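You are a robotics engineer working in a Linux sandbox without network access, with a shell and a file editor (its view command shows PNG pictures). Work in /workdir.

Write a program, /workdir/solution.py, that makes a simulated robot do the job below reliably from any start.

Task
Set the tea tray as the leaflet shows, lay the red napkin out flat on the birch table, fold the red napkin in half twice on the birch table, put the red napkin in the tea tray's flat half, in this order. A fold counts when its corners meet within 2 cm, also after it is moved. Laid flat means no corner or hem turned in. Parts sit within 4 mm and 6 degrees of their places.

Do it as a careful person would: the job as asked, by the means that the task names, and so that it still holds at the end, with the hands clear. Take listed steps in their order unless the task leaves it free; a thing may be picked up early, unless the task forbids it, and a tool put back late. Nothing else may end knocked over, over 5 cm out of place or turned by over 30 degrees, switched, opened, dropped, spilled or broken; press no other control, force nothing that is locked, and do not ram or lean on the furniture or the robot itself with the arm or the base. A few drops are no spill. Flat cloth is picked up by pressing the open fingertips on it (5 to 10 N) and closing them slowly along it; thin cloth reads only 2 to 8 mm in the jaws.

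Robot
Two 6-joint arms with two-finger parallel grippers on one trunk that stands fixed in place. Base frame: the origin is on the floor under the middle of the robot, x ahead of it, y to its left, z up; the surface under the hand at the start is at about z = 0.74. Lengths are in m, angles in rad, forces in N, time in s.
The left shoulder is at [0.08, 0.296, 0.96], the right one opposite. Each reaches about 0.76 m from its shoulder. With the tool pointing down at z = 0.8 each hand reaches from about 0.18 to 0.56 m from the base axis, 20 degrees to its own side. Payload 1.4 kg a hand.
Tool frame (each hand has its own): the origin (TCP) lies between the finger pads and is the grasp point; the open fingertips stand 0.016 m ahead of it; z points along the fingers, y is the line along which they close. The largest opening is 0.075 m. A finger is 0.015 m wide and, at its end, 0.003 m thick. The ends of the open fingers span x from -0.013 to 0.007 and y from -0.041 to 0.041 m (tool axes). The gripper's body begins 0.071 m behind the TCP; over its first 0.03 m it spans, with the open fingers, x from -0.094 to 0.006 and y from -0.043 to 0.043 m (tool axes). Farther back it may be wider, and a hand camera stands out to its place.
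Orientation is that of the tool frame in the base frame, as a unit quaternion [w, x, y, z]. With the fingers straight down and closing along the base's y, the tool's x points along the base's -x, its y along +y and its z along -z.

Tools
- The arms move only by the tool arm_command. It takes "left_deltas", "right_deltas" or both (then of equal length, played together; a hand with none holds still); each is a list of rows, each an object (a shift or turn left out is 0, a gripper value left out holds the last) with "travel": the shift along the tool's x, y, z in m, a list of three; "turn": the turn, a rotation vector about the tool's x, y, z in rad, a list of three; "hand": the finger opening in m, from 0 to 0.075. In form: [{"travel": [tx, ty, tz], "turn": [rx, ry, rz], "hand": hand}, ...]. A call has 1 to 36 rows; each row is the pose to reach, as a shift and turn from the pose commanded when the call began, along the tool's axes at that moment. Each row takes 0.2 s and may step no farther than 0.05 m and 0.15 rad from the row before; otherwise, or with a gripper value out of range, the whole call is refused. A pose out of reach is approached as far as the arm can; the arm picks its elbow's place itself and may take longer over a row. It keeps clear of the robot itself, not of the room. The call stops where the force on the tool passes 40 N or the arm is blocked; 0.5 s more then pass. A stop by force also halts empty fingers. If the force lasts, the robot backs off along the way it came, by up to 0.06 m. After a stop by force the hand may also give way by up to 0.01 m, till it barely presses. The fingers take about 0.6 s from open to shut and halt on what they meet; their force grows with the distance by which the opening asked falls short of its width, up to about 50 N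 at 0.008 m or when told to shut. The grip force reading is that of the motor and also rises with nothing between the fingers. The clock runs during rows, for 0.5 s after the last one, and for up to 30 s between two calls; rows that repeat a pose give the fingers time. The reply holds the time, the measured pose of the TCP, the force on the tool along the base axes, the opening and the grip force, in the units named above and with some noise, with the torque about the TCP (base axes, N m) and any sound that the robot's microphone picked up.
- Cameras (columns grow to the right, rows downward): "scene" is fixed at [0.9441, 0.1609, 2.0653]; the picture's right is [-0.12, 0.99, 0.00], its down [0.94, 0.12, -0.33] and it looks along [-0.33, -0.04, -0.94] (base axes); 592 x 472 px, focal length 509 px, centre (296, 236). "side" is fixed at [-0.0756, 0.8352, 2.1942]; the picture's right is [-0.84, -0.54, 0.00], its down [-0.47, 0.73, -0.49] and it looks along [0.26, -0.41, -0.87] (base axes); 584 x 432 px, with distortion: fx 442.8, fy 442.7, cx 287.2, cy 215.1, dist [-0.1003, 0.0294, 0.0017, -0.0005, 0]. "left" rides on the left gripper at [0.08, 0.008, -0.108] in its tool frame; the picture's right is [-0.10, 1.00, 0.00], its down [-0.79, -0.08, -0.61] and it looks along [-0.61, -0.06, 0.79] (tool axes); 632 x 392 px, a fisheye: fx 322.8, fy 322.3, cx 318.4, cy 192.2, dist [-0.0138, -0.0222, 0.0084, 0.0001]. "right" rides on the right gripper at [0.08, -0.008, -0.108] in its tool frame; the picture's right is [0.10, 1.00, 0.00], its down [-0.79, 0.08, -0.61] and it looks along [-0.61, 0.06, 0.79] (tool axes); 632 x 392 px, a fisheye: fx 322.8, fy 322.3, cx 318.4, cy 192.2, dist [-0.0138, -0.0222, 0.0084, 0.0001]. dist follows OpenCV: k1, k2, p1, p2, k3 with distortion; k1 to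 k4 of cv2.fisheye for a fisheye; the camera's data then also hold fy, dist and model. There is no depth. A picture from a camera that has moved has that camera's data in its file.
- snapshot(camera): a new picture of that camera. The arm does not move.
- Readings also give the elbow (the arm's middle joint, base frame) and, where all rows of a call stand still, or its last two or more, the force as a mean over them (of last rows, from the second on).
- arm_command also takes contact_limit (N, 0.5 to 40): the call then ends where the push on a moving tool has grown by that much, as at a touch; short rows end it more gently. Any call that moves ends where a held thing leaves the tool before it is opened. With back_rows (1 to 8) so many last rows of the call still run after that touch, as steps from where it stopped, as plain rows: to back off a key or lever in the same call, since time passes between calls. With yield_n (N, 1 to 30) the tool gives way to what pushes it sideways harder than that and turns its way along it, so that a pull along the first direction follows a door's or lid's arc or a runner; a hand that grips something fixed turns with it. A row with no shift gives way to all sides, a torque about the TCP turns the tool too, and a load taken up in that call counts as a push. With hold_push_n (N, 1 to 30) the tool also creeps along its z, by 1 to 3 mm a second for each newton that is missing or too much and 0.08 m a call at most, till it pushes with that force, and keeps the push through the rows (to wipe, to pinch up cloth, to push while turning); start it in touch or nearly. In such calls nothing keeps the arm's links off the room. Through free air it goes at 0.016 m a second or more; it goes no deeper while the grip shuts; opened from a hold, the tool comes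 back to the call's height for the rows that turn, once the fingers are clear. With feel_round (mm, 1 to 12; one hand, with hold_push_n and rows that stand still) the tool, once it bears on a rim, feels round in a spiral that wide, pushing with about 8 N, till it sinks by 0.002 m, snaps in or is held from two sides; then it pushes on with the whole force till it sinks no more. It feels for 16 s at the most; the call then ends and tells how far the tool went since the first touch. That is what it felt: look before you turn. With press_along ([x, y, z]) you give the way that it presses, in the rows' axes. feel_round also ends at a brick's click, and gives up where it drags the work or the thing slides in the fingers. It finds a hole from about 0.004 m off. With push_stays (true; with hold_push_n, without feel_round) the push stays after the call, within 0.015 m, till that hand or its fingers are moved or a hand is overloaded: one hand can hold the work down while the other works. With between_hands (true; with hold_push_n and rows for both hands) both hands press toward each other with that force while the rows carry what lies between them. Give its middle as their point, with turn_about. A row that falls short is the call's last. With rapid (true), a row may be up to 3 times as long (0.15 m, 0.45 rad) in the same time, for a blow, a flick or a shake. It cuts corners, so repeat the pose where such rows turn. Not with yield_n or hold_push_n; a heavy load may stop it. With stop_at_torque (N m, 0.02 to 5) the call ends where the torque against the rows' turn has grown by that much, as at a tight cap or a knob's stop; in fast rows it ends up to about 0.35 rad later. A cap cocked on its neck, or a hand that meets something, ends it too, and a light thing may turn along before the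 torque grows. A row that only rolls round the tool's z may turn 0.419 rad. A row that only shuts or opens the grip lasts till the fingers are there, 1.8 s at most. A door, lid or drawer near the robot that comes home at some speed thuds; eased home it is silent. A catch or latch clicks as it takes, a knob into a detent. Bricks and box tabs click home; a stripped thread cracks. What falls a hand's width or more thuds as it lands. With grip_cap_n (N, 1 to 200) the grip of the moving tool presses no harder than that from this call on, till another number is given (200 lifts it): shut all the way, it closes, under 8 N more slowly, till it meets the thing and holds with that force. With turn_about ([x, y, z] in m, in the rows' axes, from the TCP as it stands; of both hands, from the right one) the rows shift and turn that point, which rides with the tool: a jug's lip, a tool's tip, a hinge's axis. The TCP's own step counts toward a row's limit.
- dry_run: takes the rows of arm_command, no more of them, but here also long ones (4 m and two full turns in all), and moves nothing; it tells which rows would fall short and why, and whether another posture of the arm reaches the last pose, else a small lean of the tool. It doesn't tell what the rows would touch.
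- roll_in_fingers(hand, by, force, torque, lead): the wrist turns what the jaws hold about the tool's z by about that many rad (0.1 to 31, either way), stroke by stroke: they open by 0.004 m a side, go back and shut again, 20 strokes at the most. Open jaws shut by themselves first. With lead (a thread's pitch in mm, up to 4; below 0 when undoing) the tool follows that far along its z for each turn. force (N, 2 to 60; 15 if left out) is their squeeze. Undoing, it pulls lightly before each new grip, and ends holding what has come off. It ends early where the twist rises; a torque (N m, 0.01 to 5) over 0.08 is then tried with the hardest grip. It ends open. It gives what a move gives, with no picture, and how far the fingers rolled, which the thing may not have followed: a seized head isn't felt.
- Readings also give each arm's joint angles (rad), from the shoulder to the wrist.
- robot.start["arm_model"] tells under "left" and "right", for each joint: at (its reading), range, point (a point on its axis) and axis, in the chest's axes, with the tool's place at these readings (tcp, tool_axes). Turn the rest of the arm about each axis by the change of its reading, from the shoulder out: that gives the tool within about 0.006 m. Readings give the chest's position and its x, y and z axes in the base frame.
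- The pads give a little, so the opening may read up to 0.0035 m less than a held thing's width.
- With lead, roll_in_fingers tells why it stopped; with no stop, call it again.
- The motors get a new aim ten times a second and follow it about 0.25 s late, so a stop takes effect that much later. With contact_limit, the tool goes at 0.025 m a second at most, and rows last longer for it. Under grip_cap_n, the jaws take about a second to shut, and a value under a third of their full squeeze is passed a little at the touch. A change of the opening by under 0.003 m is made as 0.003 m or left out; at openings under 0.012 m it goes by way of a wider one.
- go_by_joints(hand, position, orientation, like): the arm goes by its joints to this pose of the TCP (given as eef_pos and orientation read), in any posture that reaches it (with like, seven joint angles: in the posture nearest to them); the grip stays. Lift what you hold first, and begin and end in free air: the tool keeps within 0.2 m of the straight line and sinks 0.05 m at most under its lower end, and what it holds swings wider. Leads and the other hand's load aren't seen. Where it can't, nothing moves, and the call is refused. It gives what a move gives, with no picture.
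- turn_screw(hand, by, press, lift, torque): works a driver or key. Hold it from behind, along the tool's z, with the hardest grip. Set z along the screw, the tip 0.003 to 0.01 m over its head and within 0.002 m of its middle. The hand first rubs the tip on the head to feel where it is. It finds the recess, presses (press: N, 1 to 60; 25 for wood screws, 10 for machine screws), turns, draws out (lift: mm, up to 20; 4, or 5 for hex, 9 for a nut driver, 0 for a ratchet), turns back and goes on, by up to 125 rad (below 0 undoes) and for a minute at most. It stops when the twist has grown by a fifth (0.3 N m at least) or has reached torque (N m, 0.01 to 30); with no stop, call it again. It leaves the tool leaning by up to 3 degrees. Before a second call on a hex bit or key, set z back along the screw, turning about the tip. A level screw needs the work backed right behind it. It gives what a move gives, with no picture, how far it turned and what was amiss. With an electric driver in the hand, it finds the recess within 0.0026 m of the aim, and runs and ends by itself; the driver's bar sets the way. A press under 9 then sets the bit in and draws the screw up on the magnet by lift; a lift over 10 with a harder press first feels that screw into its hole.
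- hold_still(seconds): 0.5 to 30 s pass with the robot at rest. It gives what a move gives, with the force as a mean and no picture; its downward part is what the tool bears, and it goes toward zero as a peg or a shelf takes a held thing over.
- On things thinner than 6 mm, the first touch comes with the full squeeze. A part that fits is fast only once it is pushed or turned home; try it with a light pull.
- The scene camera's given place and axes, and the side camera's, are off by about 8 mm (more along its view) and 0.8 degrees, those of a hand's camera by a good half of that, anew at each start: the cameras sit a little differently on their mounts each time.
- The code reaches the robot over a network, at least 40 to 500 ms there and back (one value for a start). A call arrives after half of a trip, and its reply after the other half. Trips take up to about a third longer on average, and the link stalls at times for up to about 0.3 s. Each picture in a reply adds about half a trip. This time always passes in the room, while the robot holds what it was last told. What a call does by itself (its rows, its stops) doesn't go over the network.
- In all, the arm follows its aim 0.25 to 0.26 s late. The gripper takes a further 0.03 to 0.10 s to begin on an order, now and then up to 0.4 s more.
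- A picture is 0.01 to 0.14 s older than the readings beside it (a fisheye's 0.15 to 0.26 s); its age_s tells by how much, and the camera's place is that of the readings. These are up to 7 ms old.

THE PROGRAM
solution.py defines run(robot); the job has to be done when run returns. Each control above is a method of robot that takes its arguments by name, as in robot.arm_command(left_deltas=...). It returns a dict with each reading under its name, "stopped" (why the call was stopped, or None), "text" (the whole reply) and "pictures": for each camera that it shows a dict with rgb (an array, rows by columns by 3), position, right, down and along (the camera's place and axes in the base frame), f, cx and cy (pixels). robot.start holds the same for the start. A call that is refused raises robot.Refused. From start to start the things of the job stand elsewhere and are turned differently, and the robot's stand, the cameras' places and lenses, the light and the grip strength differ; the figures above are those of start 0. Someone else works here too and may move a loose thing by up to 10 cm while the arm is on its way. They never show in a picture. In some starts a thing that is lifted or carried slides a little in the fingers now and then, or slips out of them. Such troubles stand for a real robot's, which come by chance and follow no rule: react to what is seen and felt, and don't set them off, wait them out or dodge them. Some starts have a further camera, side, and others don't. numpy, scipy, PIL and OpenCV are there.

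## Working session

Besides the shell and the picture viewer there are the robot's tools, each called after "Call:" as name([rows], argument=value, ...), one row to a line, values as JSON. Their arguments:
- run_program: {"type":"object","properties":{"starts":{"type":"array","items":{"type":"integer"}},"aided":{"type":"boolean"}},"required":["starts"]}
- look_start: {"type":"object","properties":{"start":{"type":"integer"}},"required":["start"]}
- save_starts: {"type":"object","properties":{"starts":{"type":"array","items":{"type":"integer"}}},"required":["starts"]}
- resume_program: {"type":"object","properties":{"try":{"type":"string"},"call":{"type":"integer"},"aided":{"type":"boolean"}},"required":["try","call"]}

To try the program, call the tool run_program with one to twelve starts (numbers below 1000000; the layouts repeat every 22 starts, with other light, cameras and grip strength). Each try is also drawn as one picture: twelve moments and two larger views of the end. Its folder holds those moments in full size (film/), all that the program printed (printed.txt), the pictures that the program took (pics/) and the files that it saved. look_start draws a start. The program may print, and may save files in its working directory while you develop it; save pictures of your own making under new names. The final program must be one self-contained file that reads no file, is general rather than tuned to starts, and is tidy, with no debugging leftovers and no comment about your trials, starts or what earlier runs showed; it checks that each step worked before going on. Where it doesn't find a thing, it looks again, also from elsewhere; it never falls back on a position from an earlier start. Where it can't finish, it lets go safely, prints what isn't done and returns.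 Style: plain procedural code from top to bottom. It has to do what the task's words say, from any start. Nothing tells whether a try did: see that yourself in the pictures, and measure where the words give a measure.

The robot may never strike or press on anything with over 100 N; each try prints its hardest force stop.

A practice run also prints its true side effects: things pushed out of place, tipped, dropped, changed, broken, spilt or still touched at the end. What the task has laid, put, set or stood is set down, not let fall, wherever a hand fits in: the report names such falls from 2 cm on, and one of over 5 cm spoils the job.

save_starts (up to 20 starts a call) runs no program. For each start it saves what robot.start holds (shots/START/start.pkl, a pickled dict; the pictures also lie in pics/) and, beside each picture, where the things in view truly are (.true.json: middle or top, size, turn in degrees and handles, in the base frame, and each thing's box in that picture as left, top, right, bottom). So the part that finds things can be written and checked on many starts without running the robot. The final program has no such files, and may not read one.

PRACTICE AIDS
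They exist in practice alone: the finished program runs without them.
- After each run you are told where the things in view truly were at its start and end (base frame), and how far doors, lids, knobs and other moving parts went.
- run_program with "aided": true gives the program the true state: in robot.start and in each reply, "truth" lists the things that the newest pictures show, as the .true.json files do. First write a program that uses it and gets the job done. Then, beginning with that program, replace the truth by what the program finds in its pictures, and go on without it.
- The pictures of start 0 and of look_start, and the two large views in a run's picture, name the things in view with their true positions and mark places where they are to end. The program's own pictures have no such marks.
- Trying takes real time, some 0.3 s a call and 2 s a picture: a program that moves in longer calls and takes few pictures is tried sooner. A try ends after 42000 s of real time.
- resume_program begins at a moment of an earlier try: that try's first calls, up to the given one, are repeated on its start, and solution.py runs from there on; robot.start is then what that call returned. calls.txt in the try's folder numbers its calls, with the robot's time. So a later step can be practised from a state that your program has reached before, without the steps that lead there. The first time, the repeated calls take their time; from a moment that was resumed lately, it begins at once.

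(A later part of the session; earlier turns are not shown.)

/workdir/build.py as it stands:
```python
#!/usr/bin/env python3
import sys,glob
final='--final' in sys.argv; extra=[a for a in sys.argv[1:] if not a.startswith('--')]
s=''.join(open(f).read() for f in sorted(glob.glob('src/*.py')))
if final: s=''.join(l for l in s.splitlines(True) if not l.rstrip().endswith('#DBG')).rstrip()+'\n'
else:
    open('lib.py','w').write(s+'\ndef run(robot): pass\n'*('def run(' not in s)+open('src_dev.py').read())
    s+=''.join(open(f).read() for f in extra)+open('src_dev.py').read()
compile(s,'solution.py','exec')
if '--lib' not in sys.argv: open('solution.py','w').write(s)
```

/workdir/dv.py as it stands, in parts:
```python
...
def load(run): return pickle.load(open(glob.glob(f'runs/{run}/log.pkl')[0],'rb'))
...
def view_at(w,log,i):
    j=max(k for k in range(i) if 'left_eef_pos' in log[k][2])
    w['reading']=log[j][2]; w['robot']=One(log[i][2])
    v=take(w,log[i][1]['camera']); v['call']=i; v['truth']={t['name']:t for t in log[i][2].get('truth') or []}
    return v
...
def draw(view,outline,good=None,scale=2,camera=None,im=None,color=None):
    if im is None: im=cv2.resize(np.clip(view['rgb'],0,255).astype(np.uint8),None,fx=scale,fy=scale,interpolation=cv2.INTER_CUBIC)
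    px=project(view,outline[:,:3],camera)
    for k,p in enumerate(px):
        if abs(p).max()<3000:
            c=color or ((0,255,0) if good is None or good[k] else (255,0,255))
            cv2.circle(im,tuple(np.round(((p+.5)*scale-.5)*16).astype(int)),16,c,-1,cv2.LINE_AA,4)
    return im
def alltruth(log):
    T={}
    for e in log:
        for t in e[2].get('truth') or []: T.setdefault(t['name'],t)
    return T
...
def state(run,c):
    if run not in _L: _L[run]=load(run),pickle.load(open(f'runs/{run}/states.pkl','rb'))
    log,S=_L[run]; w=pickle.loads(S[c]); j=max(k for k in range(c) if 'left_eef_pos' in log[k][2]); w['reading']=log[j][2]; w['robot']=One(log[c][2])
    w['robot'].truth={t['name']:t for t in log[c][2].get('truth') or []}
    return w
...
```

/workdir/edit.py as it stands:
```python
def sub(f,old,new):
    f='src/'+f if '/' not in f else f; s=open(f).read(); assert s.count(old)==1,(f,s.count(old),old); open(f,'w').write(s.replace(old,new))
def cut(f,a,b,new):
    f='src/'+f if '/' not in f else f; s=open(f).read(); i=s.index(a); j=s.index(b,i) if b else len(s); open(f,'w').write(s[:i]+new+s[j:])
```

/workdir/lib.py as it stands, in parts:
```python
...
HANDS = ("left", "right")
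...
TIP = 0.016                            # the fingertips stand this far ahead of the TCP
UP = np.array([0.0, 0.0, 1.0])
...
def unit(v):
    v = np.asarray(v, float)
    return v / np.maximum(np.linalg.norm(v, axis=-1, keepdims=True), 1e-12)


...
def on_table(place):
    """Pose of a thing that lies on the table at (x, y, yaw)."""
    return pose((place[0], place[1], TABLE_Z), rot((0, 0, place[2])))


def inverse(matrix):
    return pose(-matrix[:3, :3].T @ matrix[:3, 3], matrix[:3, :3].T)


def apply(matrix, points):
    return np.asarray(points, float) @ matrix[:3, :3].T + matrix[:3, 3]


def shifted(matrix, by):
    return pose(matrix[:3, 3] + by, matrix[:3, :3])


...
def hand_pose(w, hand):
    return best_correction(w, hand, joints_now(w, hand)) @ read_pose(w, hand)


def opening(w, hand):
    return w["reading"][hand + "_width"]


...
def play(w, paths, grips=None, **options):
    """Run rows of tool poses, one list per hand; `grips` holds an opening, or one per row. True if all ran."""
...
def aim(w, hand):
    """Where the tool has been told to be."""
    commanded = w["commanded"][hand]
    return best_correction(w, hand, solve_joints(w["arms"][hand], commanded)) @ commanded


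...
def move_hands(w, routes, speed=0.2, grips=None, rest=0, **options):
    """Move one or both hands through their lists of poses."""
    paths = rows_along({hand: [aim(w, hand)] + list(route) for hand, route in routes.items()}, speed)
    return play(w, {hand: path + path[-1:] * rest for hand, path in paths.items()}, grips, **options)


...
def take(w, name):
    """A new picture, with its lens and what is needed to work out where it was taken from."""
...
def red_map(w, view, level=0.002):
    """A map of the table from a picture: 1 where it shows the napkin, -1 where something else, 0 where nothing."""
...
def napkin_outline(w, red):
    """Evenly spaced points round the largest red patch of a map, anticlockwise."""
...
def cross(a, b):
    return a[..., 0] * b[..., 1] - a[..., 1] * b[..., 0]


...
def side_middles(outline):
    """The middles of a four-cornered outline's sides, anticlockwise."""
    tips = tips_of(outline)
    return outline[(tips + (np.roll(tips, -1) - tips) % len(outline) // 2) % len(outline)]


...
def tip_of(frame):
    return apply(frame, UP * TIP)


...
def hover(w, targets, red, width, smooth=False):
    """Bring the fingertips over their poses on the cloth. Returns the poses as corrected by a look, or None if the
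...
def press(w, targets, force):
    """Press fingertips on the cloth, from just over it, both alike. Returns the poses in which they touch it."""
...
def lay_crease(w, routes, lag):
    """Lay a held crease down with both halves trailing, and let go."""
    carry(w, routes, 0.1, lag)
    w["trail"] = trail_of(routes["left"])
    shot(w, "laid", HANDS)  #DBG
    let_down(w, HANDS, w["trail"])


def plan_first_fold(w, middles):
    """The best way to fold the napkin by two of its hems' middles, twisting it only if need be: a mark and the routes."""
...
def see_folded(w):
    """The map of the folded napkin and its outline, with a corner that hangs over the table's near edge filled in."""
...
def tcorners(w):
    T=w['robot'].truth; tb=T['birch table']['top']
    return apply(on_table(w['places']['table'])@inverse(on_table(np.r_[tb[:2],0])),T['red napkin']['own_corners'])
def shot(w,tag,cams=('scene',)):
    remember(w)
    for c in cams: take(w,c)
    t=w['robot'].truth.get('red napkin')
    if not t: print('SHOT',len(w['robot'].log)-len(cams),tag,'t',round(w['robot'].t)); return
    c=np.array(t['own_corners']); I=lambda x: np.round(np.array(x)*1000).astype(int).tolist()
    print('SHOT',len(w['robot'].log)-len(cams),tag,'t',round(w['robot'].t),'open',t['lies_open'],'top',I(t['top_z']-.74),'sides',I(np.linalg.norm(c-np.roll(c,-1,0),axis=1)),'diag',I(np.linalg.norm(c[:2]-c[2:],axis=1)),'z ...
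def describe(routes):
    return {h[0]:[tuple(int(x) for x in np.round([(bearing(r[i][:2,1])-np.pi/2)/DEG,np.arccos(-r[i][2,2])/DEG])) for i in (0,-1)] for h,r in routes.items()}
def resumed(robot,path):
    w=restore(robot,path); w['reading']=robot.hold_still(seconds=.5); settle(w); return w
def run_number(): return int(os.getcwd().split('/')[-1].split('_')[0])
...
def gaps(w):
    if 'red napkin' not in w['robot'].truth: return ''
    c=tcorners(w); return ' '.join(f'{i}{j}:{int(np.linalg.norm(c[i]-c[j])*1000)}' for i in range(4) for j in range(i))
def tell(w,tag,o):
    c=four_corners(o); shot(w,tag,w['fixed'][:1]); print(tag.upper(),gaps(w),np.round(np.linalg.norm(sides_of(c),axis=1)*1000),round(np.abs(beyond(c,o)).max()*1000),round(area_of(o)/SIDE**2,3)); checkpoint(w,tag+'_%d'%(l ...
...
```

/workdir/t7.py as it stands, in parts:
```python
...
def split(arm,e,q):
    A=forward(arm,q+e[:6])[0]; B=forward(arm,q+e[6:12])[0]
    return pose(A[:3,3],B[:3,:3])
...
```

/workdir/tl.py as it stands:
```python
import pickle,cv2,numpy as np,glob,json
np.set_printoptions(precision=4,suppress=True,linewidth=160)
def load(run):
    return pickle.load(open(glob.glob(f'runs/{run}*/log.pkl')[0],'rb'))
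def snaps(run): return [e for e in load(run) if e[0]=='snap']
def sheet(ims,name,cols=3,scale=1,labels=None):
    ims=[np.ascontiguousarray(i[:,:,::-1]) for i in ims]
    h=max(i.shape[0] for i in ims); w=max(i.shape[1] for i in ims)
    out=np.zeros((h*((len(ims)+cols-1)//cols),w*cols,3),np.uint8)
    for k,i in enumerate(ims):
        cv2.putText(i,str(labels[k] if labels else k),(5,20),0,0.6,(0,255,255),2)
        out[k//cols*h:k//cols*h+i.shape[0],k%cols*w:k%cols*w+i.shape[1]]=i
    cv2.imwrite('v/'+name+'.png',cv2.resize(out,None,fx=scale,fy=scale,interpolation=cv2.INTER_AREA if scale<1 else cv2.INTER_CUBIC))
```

```bash
cd /workdir && python3 - <<'EOF'
import pickle
S=pickle.load(open('runs/116_start339/states.pkl','rb')); open('runs/116_start339/w_A.pkl','wb').write(S[509])
EOF
cat > exp/q1.py <<'EOF'

VARIANTS={117:dict(W=.055,e=0,pics=1),118:dict(W=.055,e=.005),119:dict(W=.055,e=-.005),120:dict(W=.047,e=0,pics=1)}
def stagger(w,tag):
    c=tcorners(w); s=''
    for h in HANDS:
        t=tip_of(hand_pose(w,h)); d=np.linalg.norm(c-t,axis=1); o=np.sort(np.argsort(d)[:2]); s+=f' {h[0]} {o} {np.round(d[o]*1000)} w{opening(w,h)}'
    print(tag,s); return s
def run(robot):
    V=VARIANTS[run_number()]; w=resumed(robot,'/workdir/runs/116_start339/w_A.pkl')
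    red=red_map(w,take(w,'scene')); outline=napkin_outline(w,red)
    mark,routes=plan_first_fold(w,side_middles(outline)); print(mark,describe(routes))
    along=unit(tip_of(routes['left'][0])-tip_of(routes['right'][0])); way=np.cross(along,UP)
    targets=hover(w,{h:shifted(r[0],V['e']*way) for h,r in routes.items()},red,V['W'],True)
    touching=press(w,targets,V.get('force',8)); pressed={h:(aim(w,h),opening(w,h)) for h in targets}
    shot(w,'pressed',HANDS); stagger(w,'pressed')
    for share in np.r_[np.linspace(0,1,8)[1:],1]:
        play(w,{h:[f] for h,(f,_) in pressed.items()},{h:(1-share)*x for h,(_,x) in pressed.items()},grip_cap_n=200)
        if V.get('pics'): shot(w,'step',HANDS); stagger(w,'step')
    shot(w,'shut',HANDS); out=stagger(w,'shut')
    move_hands(w,{h:[shifted(f,.003*UP)] for h,f in touching.items()},.05)
    lay_crease(w,routes,.012); red,outline=see_folded(w); tell(w,'fold1',outline); print(V,out,gaps(w),file=sys.__stdout__)
EOF
./build.py exp/q1.py
```

```text
(no output)
```

Call:
resume_program(try="116_start339", call=509, aided=true)

```text
start 339: the program ran to its end; ended at 939 s after 67 calls; force stops 0; side effects: none; picture: runs/117_start339/film.png
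truly, at the start (base frame, m): wooden tea tray middle [0.502, 0.376, 0.751], turned -91.0 degrees; tea cup middle [0.284, 0.558, 0.784], turned 169.0 degrees; mint tea tin middle [0.285, 0.292, 0.778], turned 147.0 degrees; sugar pot middle [0.276, 0.215, 0.77], turned 24.0 degrees; tea infuser middle [0.315, 0.46, 0.775], turned -90.0 degrees; cup lid middle [0.266, 0.382, 0.761], turned -172.0 degrees; sugar pot lid middle [0.315, 0.127, 0.757], turned -90.0 degrees; red napkin middle [0.469, -0.253, 0.758], its own corners [[0.477, -0.165, 0.764], [0.503, -0.249, 0.741], [0.531, -0.391, 0.741], [0.34, -0.208, 0.741]], 36% lying open; birch table top [0.63, 0.17, 0.74], turned -90.0 degrees; tea tray's flat half top [0.501, 0.3, 0.745], turned -91.0 degrees; drying board middle [0.315, 0.34, 0.744], turned -90.0 degrees
truly, at the end (base frame, m): wooden tea tray middle [0.502, 0.376, 0.751], turned -91.0 degrees; tea cup middle [0.451, 0.48, 0.781], turned 130.0 degrees; mint tea tin middle [0.557, 0.515, 0.775], turned 112.0 degrees; sugar pot middle [0.554, 0.436, 0.767], turned 104.0 degrees; tea infuser middle [0.452, 0.48, 0.8], turned -98.0 degrees; cup lid middle [0.451, 0.48, 0.835], turned -110.0 degrees; sugar pot lid middle [0.553, 0.436, 0.791], turned -40.0 degrees; red napkin middle [0.478, -0.118, 0.744], its own corners [[0.654, -0.095, 0.741], [0.394, -0.24, 0.75], [0.362, -0.255, 0.741], [0.64, -0.102, 0.741]], 52% lying open; birch table top [0.63, 0.17, 0.74], turned -90.0 degrees; tea tray's flat half top [0.501, 0.3, 0.745], turned -91.0 degrees; moisture meter middle [0.25, -0.617, 0.91], turned 90.0 degrees; copper watering jug middle [0.038, -0.681, 0.962], turned -70.0 degrees; drying board middle [0.315, 0.34, 0.744], turned -90.0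 degrees; seedling tray middle [0.52, -0.66, 0.934], turned 90.0 degrees; soaking bowl middle [-0.17, -0.63, 0.928], turned 90.0 degrees
{'W': 0.055, 'e': 0, 'pics': 1}  l [0 3] [133. 136.] w0.0022 r [1 2] [136. 108.] w0.0019 10:297 20:332 21:36 30:15 31:282 32:317
```

```bash
cd /workdir && grep -v "^SHOT\|look" runs/117_start339/dbg.txt | cut -c1-170 | sed 's/array//g'; cat > t110.py <<'EOF'
# t110.py RUN hand tags cols scale: tight crops round the fingertips
from dv import *
import sys
ims=[];L=[]
for r in sys.argv[1].split(','):
  d=glob.glob(f'runs/{r}_*')[0]; log=load(d[5:]); S=[(int(l.split()[1]),l.split()[2]) for l in open(d+'/dbg.txt') if l.startswith('SHOT')]
  for h in sys.argv[2].split(','):
    for c,tag in S:
        if tag in sys.argv[3].split(','):
            im=log[c+(h=='right')][2]['pictures'][h]['rgb']; im=im[70:230,215:425].astype(np.float32); im=np.uint8(np.clip(255*(im/np.percentile(im,99.5))**.8,0,255)); ims.append(cv2.resize(im,None,fx=2,fy=2,interpolation=cv2.INTER_CUBIC)); L.append(f'{r} {h[0]} {tag} {c}')
sheet(ims,'a',int(sys.argv[4]),float(sys.argv[5]),L)
EOF
python3 t110.py 117 right,left pressed,step 5 .66
```

```text
2.357044033230334 {'l': [(-83, 10), (-150, 36)], 'r': [(-263, 0), (30, 35)]}
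  fresh red 0.04
  cloth shift left [-4. -2.] 1.0
  cloth shift right [6. 2.] 1.0
  above {'l': ([ 0.8, -0.9, 10.4]), 'r': ([ 0.5, -0.1, 10.5])}
  press {'l': (([ 0.3,  0.4, -1.5]), 4.6, 0.1), 'r': (([-1.4,  0.1, -1.8]), 7.3, 0.4)}
  press {'l': (([ 0.2, -0.2, -2. ]), 7.7, 0.2), 'r': (([-1.6, -0.4, -2.2]), 9.7, 0.4)}
  press {'l': (([ 0.7,  0.3, -2.5]), 10.5, 0.0), 'r': (([-1.7, -0.5, -2.5]), 12.0, 0.4)}
pressed  l [0 3] [155. 157.] w0.0549 r [1 2] [160. 152.] w0.0549
step  l [0 3] [152. 154.] w0.045 r [1 2] [158. 147.] w0.045
step  l [0 3] [147. 149.] w0.0378 r [1 2] [154. 144.] w0.0394
step  l [0 3] [143. 145.] w0.0313 r [1 2] [150. 140.] w0.0295
step  l [0 3] [139. 143.] w0.0214 r [1 2] [145. 134.] w0.0229
step  l [0 3] [135. 139.] w0.0158 r [1 2] [142. 131.] w0.0136
step  l [0 3] [132. 137.] w0.0081 r [1 2] [137. 108.] w0.0025
step  l [0 3] [133. 136.] w0.0022 r [1 2] [136. 108.] w0.0019
step  l [0 3] [133. 136.] w0.0022 r [1 2] [136. 108.] w0.0019
shut  l [0 3] [133. 136.] w0.0022 r [1 2] [136. 108.] w0.0019
  taut 2 [313. 299. 275.]
FOLD1 10:297 20:332 21:36 30:15 31:282 32:317 [154. 330. 153. 315.] 27 0.493
CHECKPOINT fold1_67 call 67 t 938.2
```

View /workdir/v/a.png

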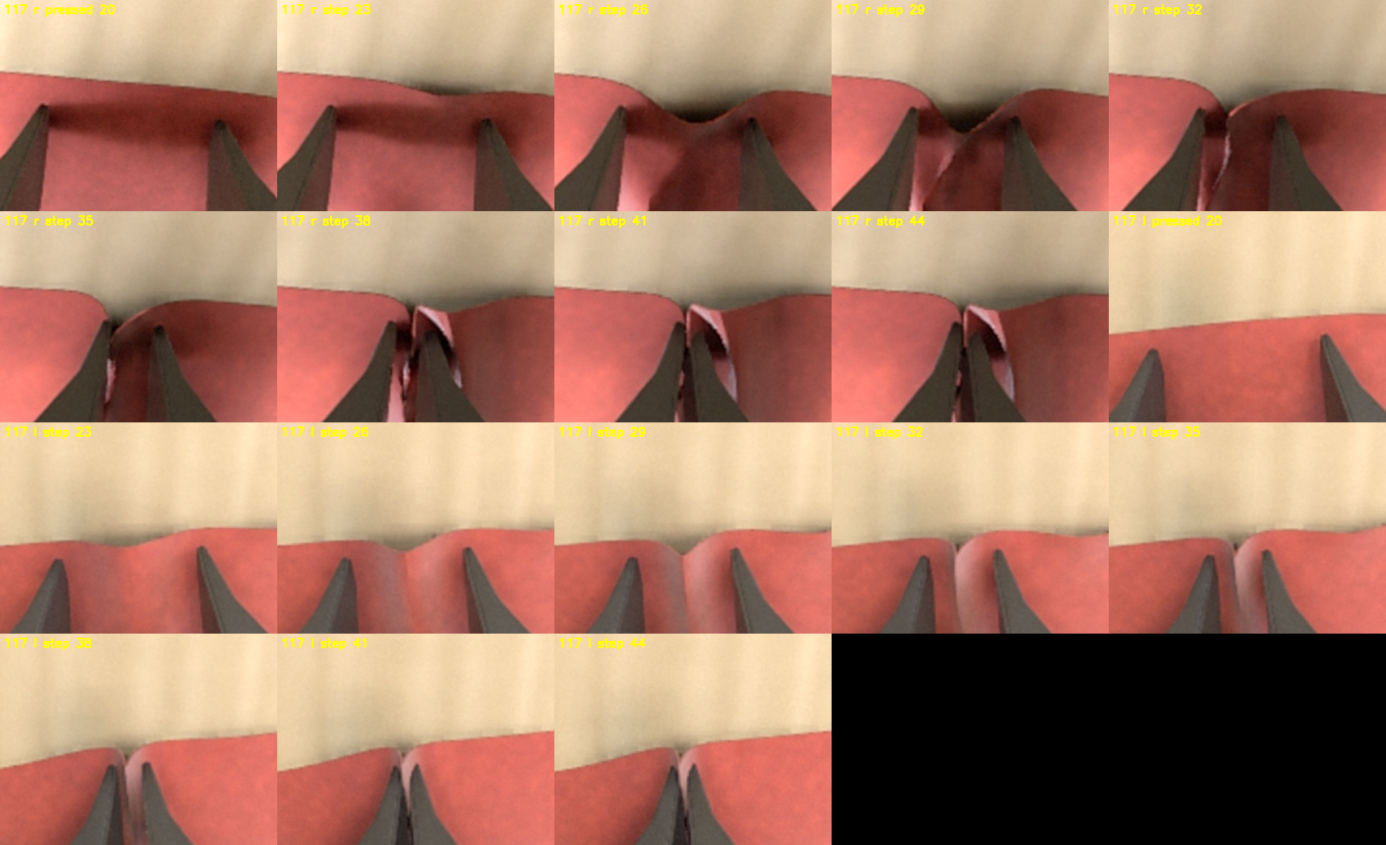

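```bash
cd /workdir && python3 - <<'EOF'
from edit import *
f='exp/q1.py'
cut(f,'VARIANTS=','def stagger','VARIANTS={118:dict(W=.055,e=0,off=.0015,at=.018,pics=1),119:dict(W=.047,e=0,pics=1),120:dict(W=.055,e=.003,off=.0015,at=.018),121:dict(W=.055,e=-.008,off=.0015,at=.018)}\n')
cut(f,"    for share in np.r_","    shot(w,'shut'","""    for x in np.linspace(V['W'],V['at'],6)[1:] if 'off' in V else np.r_[np.linspace(V['W'],0,8)[1:],0]:
        play(w,{h:[f] for h,(f,_) in pressed.items()},{h:x for h in pressed},grip_cap_n=200)
        if V.get('pics'): shot(w,'step',HANDS); stagger(w,'step')
    if 'off' in V:
        move_hands(w,{h:[shifted(f,V['off']*UP)] for h,f in touching.items()},.03,rest=2)
        print('off',{h[0]:(np.round((tip_of(hand_pose(w,h))-tip_of(touching[h]))*1000,1),w['reading'][h+'_ft_force'][2]) for h in HANDS}); shot(w,'step',HANDS); stagger(w,'step')
        for x in (.009,0,0):
            play(w,{h:[aim(w,h)] for h in HANDS},{h:x for h in pressed})
            if V.get('pics'): shot(w,'step',HANDS); stagger(w,'step')
""")
EOF
./build.py exp/q1.py
```

```text
(no output)
```

Call:
resume_program(try="116_start339", call=509, aided=true)

```text
start 339: the program ran to its end; ended at 949 s after 71 calls; force stops 0; side effects: none; picture: runs/118_start339/film.png
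truly, at the start (base frame, m): wooden tea tray middle [0.502, 0.376, 0.751], turned -91.0 degrees; tea cup middle [0.284, 0.558, 0.784], turned 169.0 degrees; mint tea tin middle [0.285, 0.292, 0.778], turned 147.0 degrees; sugar pot middle [0.276, 0.215, 0.77], turned 24.0 degrees; tea infuser middle [0.315, 0.46, 0.775], turned -90.0 degrees; cup lid middle [0.266, 0.382, 0.761], turned -172.0 degrees; sugar pot lid middle [0.315, 0.127, 0.757], turned -90.0 degrees; red napkin middle [0.469, -0.253, 0.758], its own corners [[0.477, -0.165, 0.764], [0.503, -0.249, 0.741], [0.531, -0.391, 0.741], [0.34, -0.208, 0.741]], 36% lying open; birch table top [0.63, 0.17, 0.74], turned -90.0 degrees; tea tray's flat half top [0.501, 0.3, 0.745], turned -91.0 degrees; drying board middle [0.315, 0.34, 0.744], turned -90.0 degrees
truly, at the end (base frame, m): wooden tea tray middle [0.502, 0.376, 0.751], turned -91.0 degrees; tea cup middle [0.451, 0.48, 0.781], turned 130.0 degrees; mint tea tin middle [0.557, 0.515, 0.775], turned 112.0 degrees; sugar pot middle [0.554, 0.436, 0.767], turned 104.0 degrees; tea infuser middle [0.452, 0.48, 0.8], turned -98.0 degrees; cup lid middle [0.451, 0.48, 0.835], turned -110.0 degrees; sugar pot lid middle [0.553, 0.436, 0.791], turned -40.0 degrees; red napkin middle [0.476, -0.124, 0.742], its own corners [[0.653, -0.103, 0.742], [0.393, -0.264, 0.748], [0.359, -0.254, 0.741], [0.642, -0.108, 0.741]], 52% lying open; birch table top [0.63, 0.17, 0.74], turned -90.0 degrees; tea tray's flat half top [0.501, 0.3, 0.745], turned -91.0 degrees; moisture meter middle [0.25, -0.617, 0.91], turned 90.0 degrees; copper watering jug middle [0.038, -0.681, 0.962], turned -70.0 degrees; drying board middle [0.315, 0.34, 0.744], turned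 -90.0 degrees; seedling tray middle [0.52, -0.66, 0.934], turned 90.0 degrees; soaking bowl middle [-0.17, -0.63, 0.928], turned 90.0 degrees
{'W': 0.055, 'e': 0, 'off': 0.0015, 'at': 0.018, 'pics': 1}  l [0 3] [133. 139.] w0.0019 r [1 2] [141.  99.] w0.0019 10:305 20:330 21:36 30:12 31:293 32:318
```

Call:
resume_program(try="116_start339", call=509, aided=true)

```text
start 339: the program ran to its end; ended at 938 s after 68 calls; force stops 0; side effects: none; picture: runs/119_start339/film.png
truly, at the start (base frame, m): wooden tea tray middle [0.502, 0.376, 0.751], turned -91.0 degrees; tea cup middle [0.284, 0.558, 0.784], turned 169.0 degrees; mint tea tin middle [0.285, 0.292, 0.778], turned 147.0 degrees; sugar pot middle [0.276, 0.215, 0.77], turned 24.0 degrees; tea infuser middle [0.315, 0.46, 0.775], turned -90.0 degrees; cup lid middle [0.266, 0.382, 0.761], turned -172.0 degrees; sugar pot lid middle [0.315, 0.127, 0.757], turned -90.0 degrees; red napkin middle [0.469, -0.253, 0.758], its own corners [[0.477, -0.165, 0.764], [0.503, -0.249, 0.741], [0.531, -0.391, 0.741], [0.34, -0.208, 0.741]], 36% lying open; birch table top [0.63, 0.17, 0.74], turned -90.0 degrees; tea tray's flat half top [0.501, 0.3, 0.745], turned -91.0 degrees; drying board middle [0.315, 0.34, 0.744], turned -90.0 degrees
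truly, at the end (base frame, m): wooden tea tray middle [0.502, 0.376, 0.751], turned -91.0 degrees; tea cup middle [0.451, 0.48, 0.781], turned 130.0 degrees; mint tea tin middle [0.557, 0.515, 0.775], turned 112.0 degrees; sugar pot middle [0.554, 0.436, 0.767], turned 104.0 degrees; tea infuser middle [0.452, 0.48, 0.8], turned -98.0 degrees; cup lid middle [0.451, 0.48, 0.835], turned -110.0 degrees; sugar pot lid middle [0.553, 0.436, 0.791], turned -40.0 degrees; red napkin middle [0.473, -0.122, 0.743], its own corners [[0.649, -0.1, 0.741], [0.394, -0.263, 0.748], [0.366, -0.256, 0.741], [0.622, -0.076, 0.741]], 52% lying open; birch table top [0.63, 0.17, 0.74], turned -90.0 degrees; tea tray's flat half top [0.501, 0.3, 0.745], turned -91.0 degrees; moisture meter middle [0.25, -0.617, 0.91], turned 90.0 degrees; copper watering jug middle [0.038, -0.681, 0.962], turned -70.0 degrees; drying board middle [0.315, 0.34, 0.744], turned -90.0 degrees; seedling tray middle [0.52, -0.66, 0.934], turned 90.0 degrees; soaking bowl middle [-0.17, -0.63, 0.928], turned 90.0 degrees
{'W': 0.047, 'e': 0, 'pics': 1}  l [0 3] [132. 137.] w0.0019 r [1 2] [139. 119.] w0.0019 10:302 20:323 21:29 30:36 31:294 32:312
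```

```bash
cd /workdir && grep -h "^step\|^off\|^pressed\|^shut\|taut" runs/11[89]_start339/dbg.txt | cut -c1-170 | sed 's/array//g'; python3 t110.py 118,119 right step 6 .55
```

```text
pressed  l [0 3] [156. 156.] w0.0549 r [1 2] [159. 152.] w0.0546
step  l [0 3] [152. 154.] w0.048 r [1 2] [158. 148.] w0.0477
step  l [0 3] [148. 151.] w0.0381 r [1 2] [154. 144.] w0.0384
step  l [0 3] [143. 146.] w0.0322 r [1 2] [149. 140.] w0.0325
step  l [0 3] [141. 144.] w0.0254 r [1 2] [146. 137.] w0.0257
step  l [0 3] [135. 139.] w0.0158 r [1 2] [143. 132.] w0.0164
off {'l': (([-1. ,  3.4,  1.3]), -0.8), 'r': (([ 1.7, -2.3,  0.6]), 0.0)}
step  l [0 3] [135. 140.] w0.0155 r [1 2] [141. 133.] w0.0192
step  l [0 3] [131. 140.] w0.0093 r [1 2] [144. 130.] w0.0084
step  l [0 3] [133. 139.] w0.0019 r [1 2] [141.  99.] w0.0019
step  l [0 3] [133. 139.] w0.0019 r [1 2] [141.  99.] w0.0019
shut  l [0 3] [133. 139.] w0.0019 r [1 2] [141.  99.] w0.0019
  taut 2 [311. 294. 275.]
pressed  l [0 3] [156. 157.] w0.0471 r [1 2] [161. 152.] w0.0468
step  l [0 3] [149. 154.] w0.04 r [1 2] [157. 145.] w0.04
step  l [0 3] [147. 150.] w0.0329 r [1 2] [154. 142.] w0.0335
step  l [0 3] [144. 148.] w0.0264 r [1 2] [151. 138.] w0.0267
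step  l [0 3] [141. 145.] w0.0195 r [1 2] [146. 135.] w0.0198
step  l [0 3] [136. 140.] w0.013 r [1 2] [144. 133.] w0.0133
step  l [0 3] [132. 137.] w0.0059 r [1 2] [141. 127.] w0.0068
step  l [0 3] [132. 137.] w0.0019 r [1 2] [139. 119.] w0.0019
step  l [0 3] [132. 137.] w0.0019 r [1 2] [139. 119.] w0.0019
shut  l [0 3] [132. 137.] w0.0019 r [1 2] [139. 119.] w0.0019
  taut 2 [310. 295. 275.]
```

View /workdir/v/a.png

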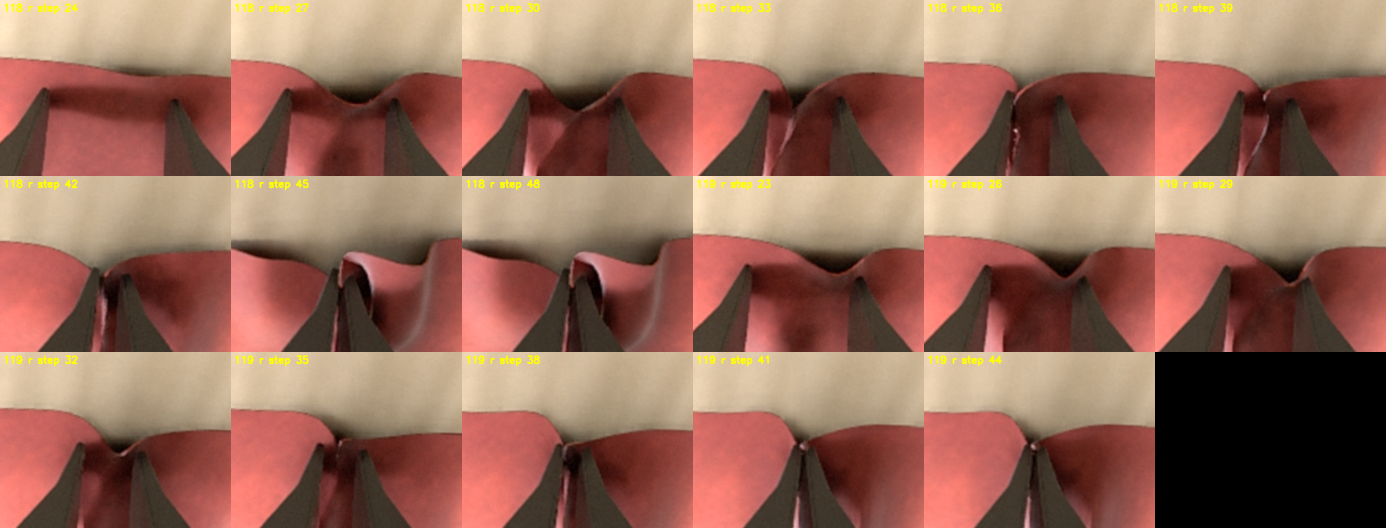

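```bash
cd /workdir && cat > t111.py <<'EOF'
from dv import *
import sys
ims=[];L=[]
for r in sys.argv[1].split(','):
  d=glob.glob(f'runs/{r}_*')[0]; run=d[5:]; log=load(run); S=[(int(l.split()[1]),l.split()[2]) for l in open(d+'/dbg.txt') if l.startswith('SHOT')]
  c=[c for c,t in S if t=='pressed'][0]
  for h in HANDS:
    w=state(run,c); v=view_at(w,log,c+(h=='right')); v=dict(v,pose=w['local'][h]@v['pose']); T=alltruth(log); T.update(v['truth']); tb=w['places']['table']
    p=apply(on_table(tb)@inverse(on_table(np.r_[T['birch table']['top'][:2],0])),T['red napkin']['own_corners'])
    tips=apply(hand_pose(w,h),[(0,-opening(w,h)/2,TIP),(0,opening(w,h)/2,TIP)])
    im=draw(dict(v,rgb=255*(v['rgb']/255)**.8),np.vstack([p,tips,(p+np.roll(p,1,0))/2]),scale=2,color=(0,0,255)); ims.append(im[:500]); L.append(r+h)
sheet(ims,'a',1,1,L)
EOF
python3 t111.py 117
```

```text
(no output)
```

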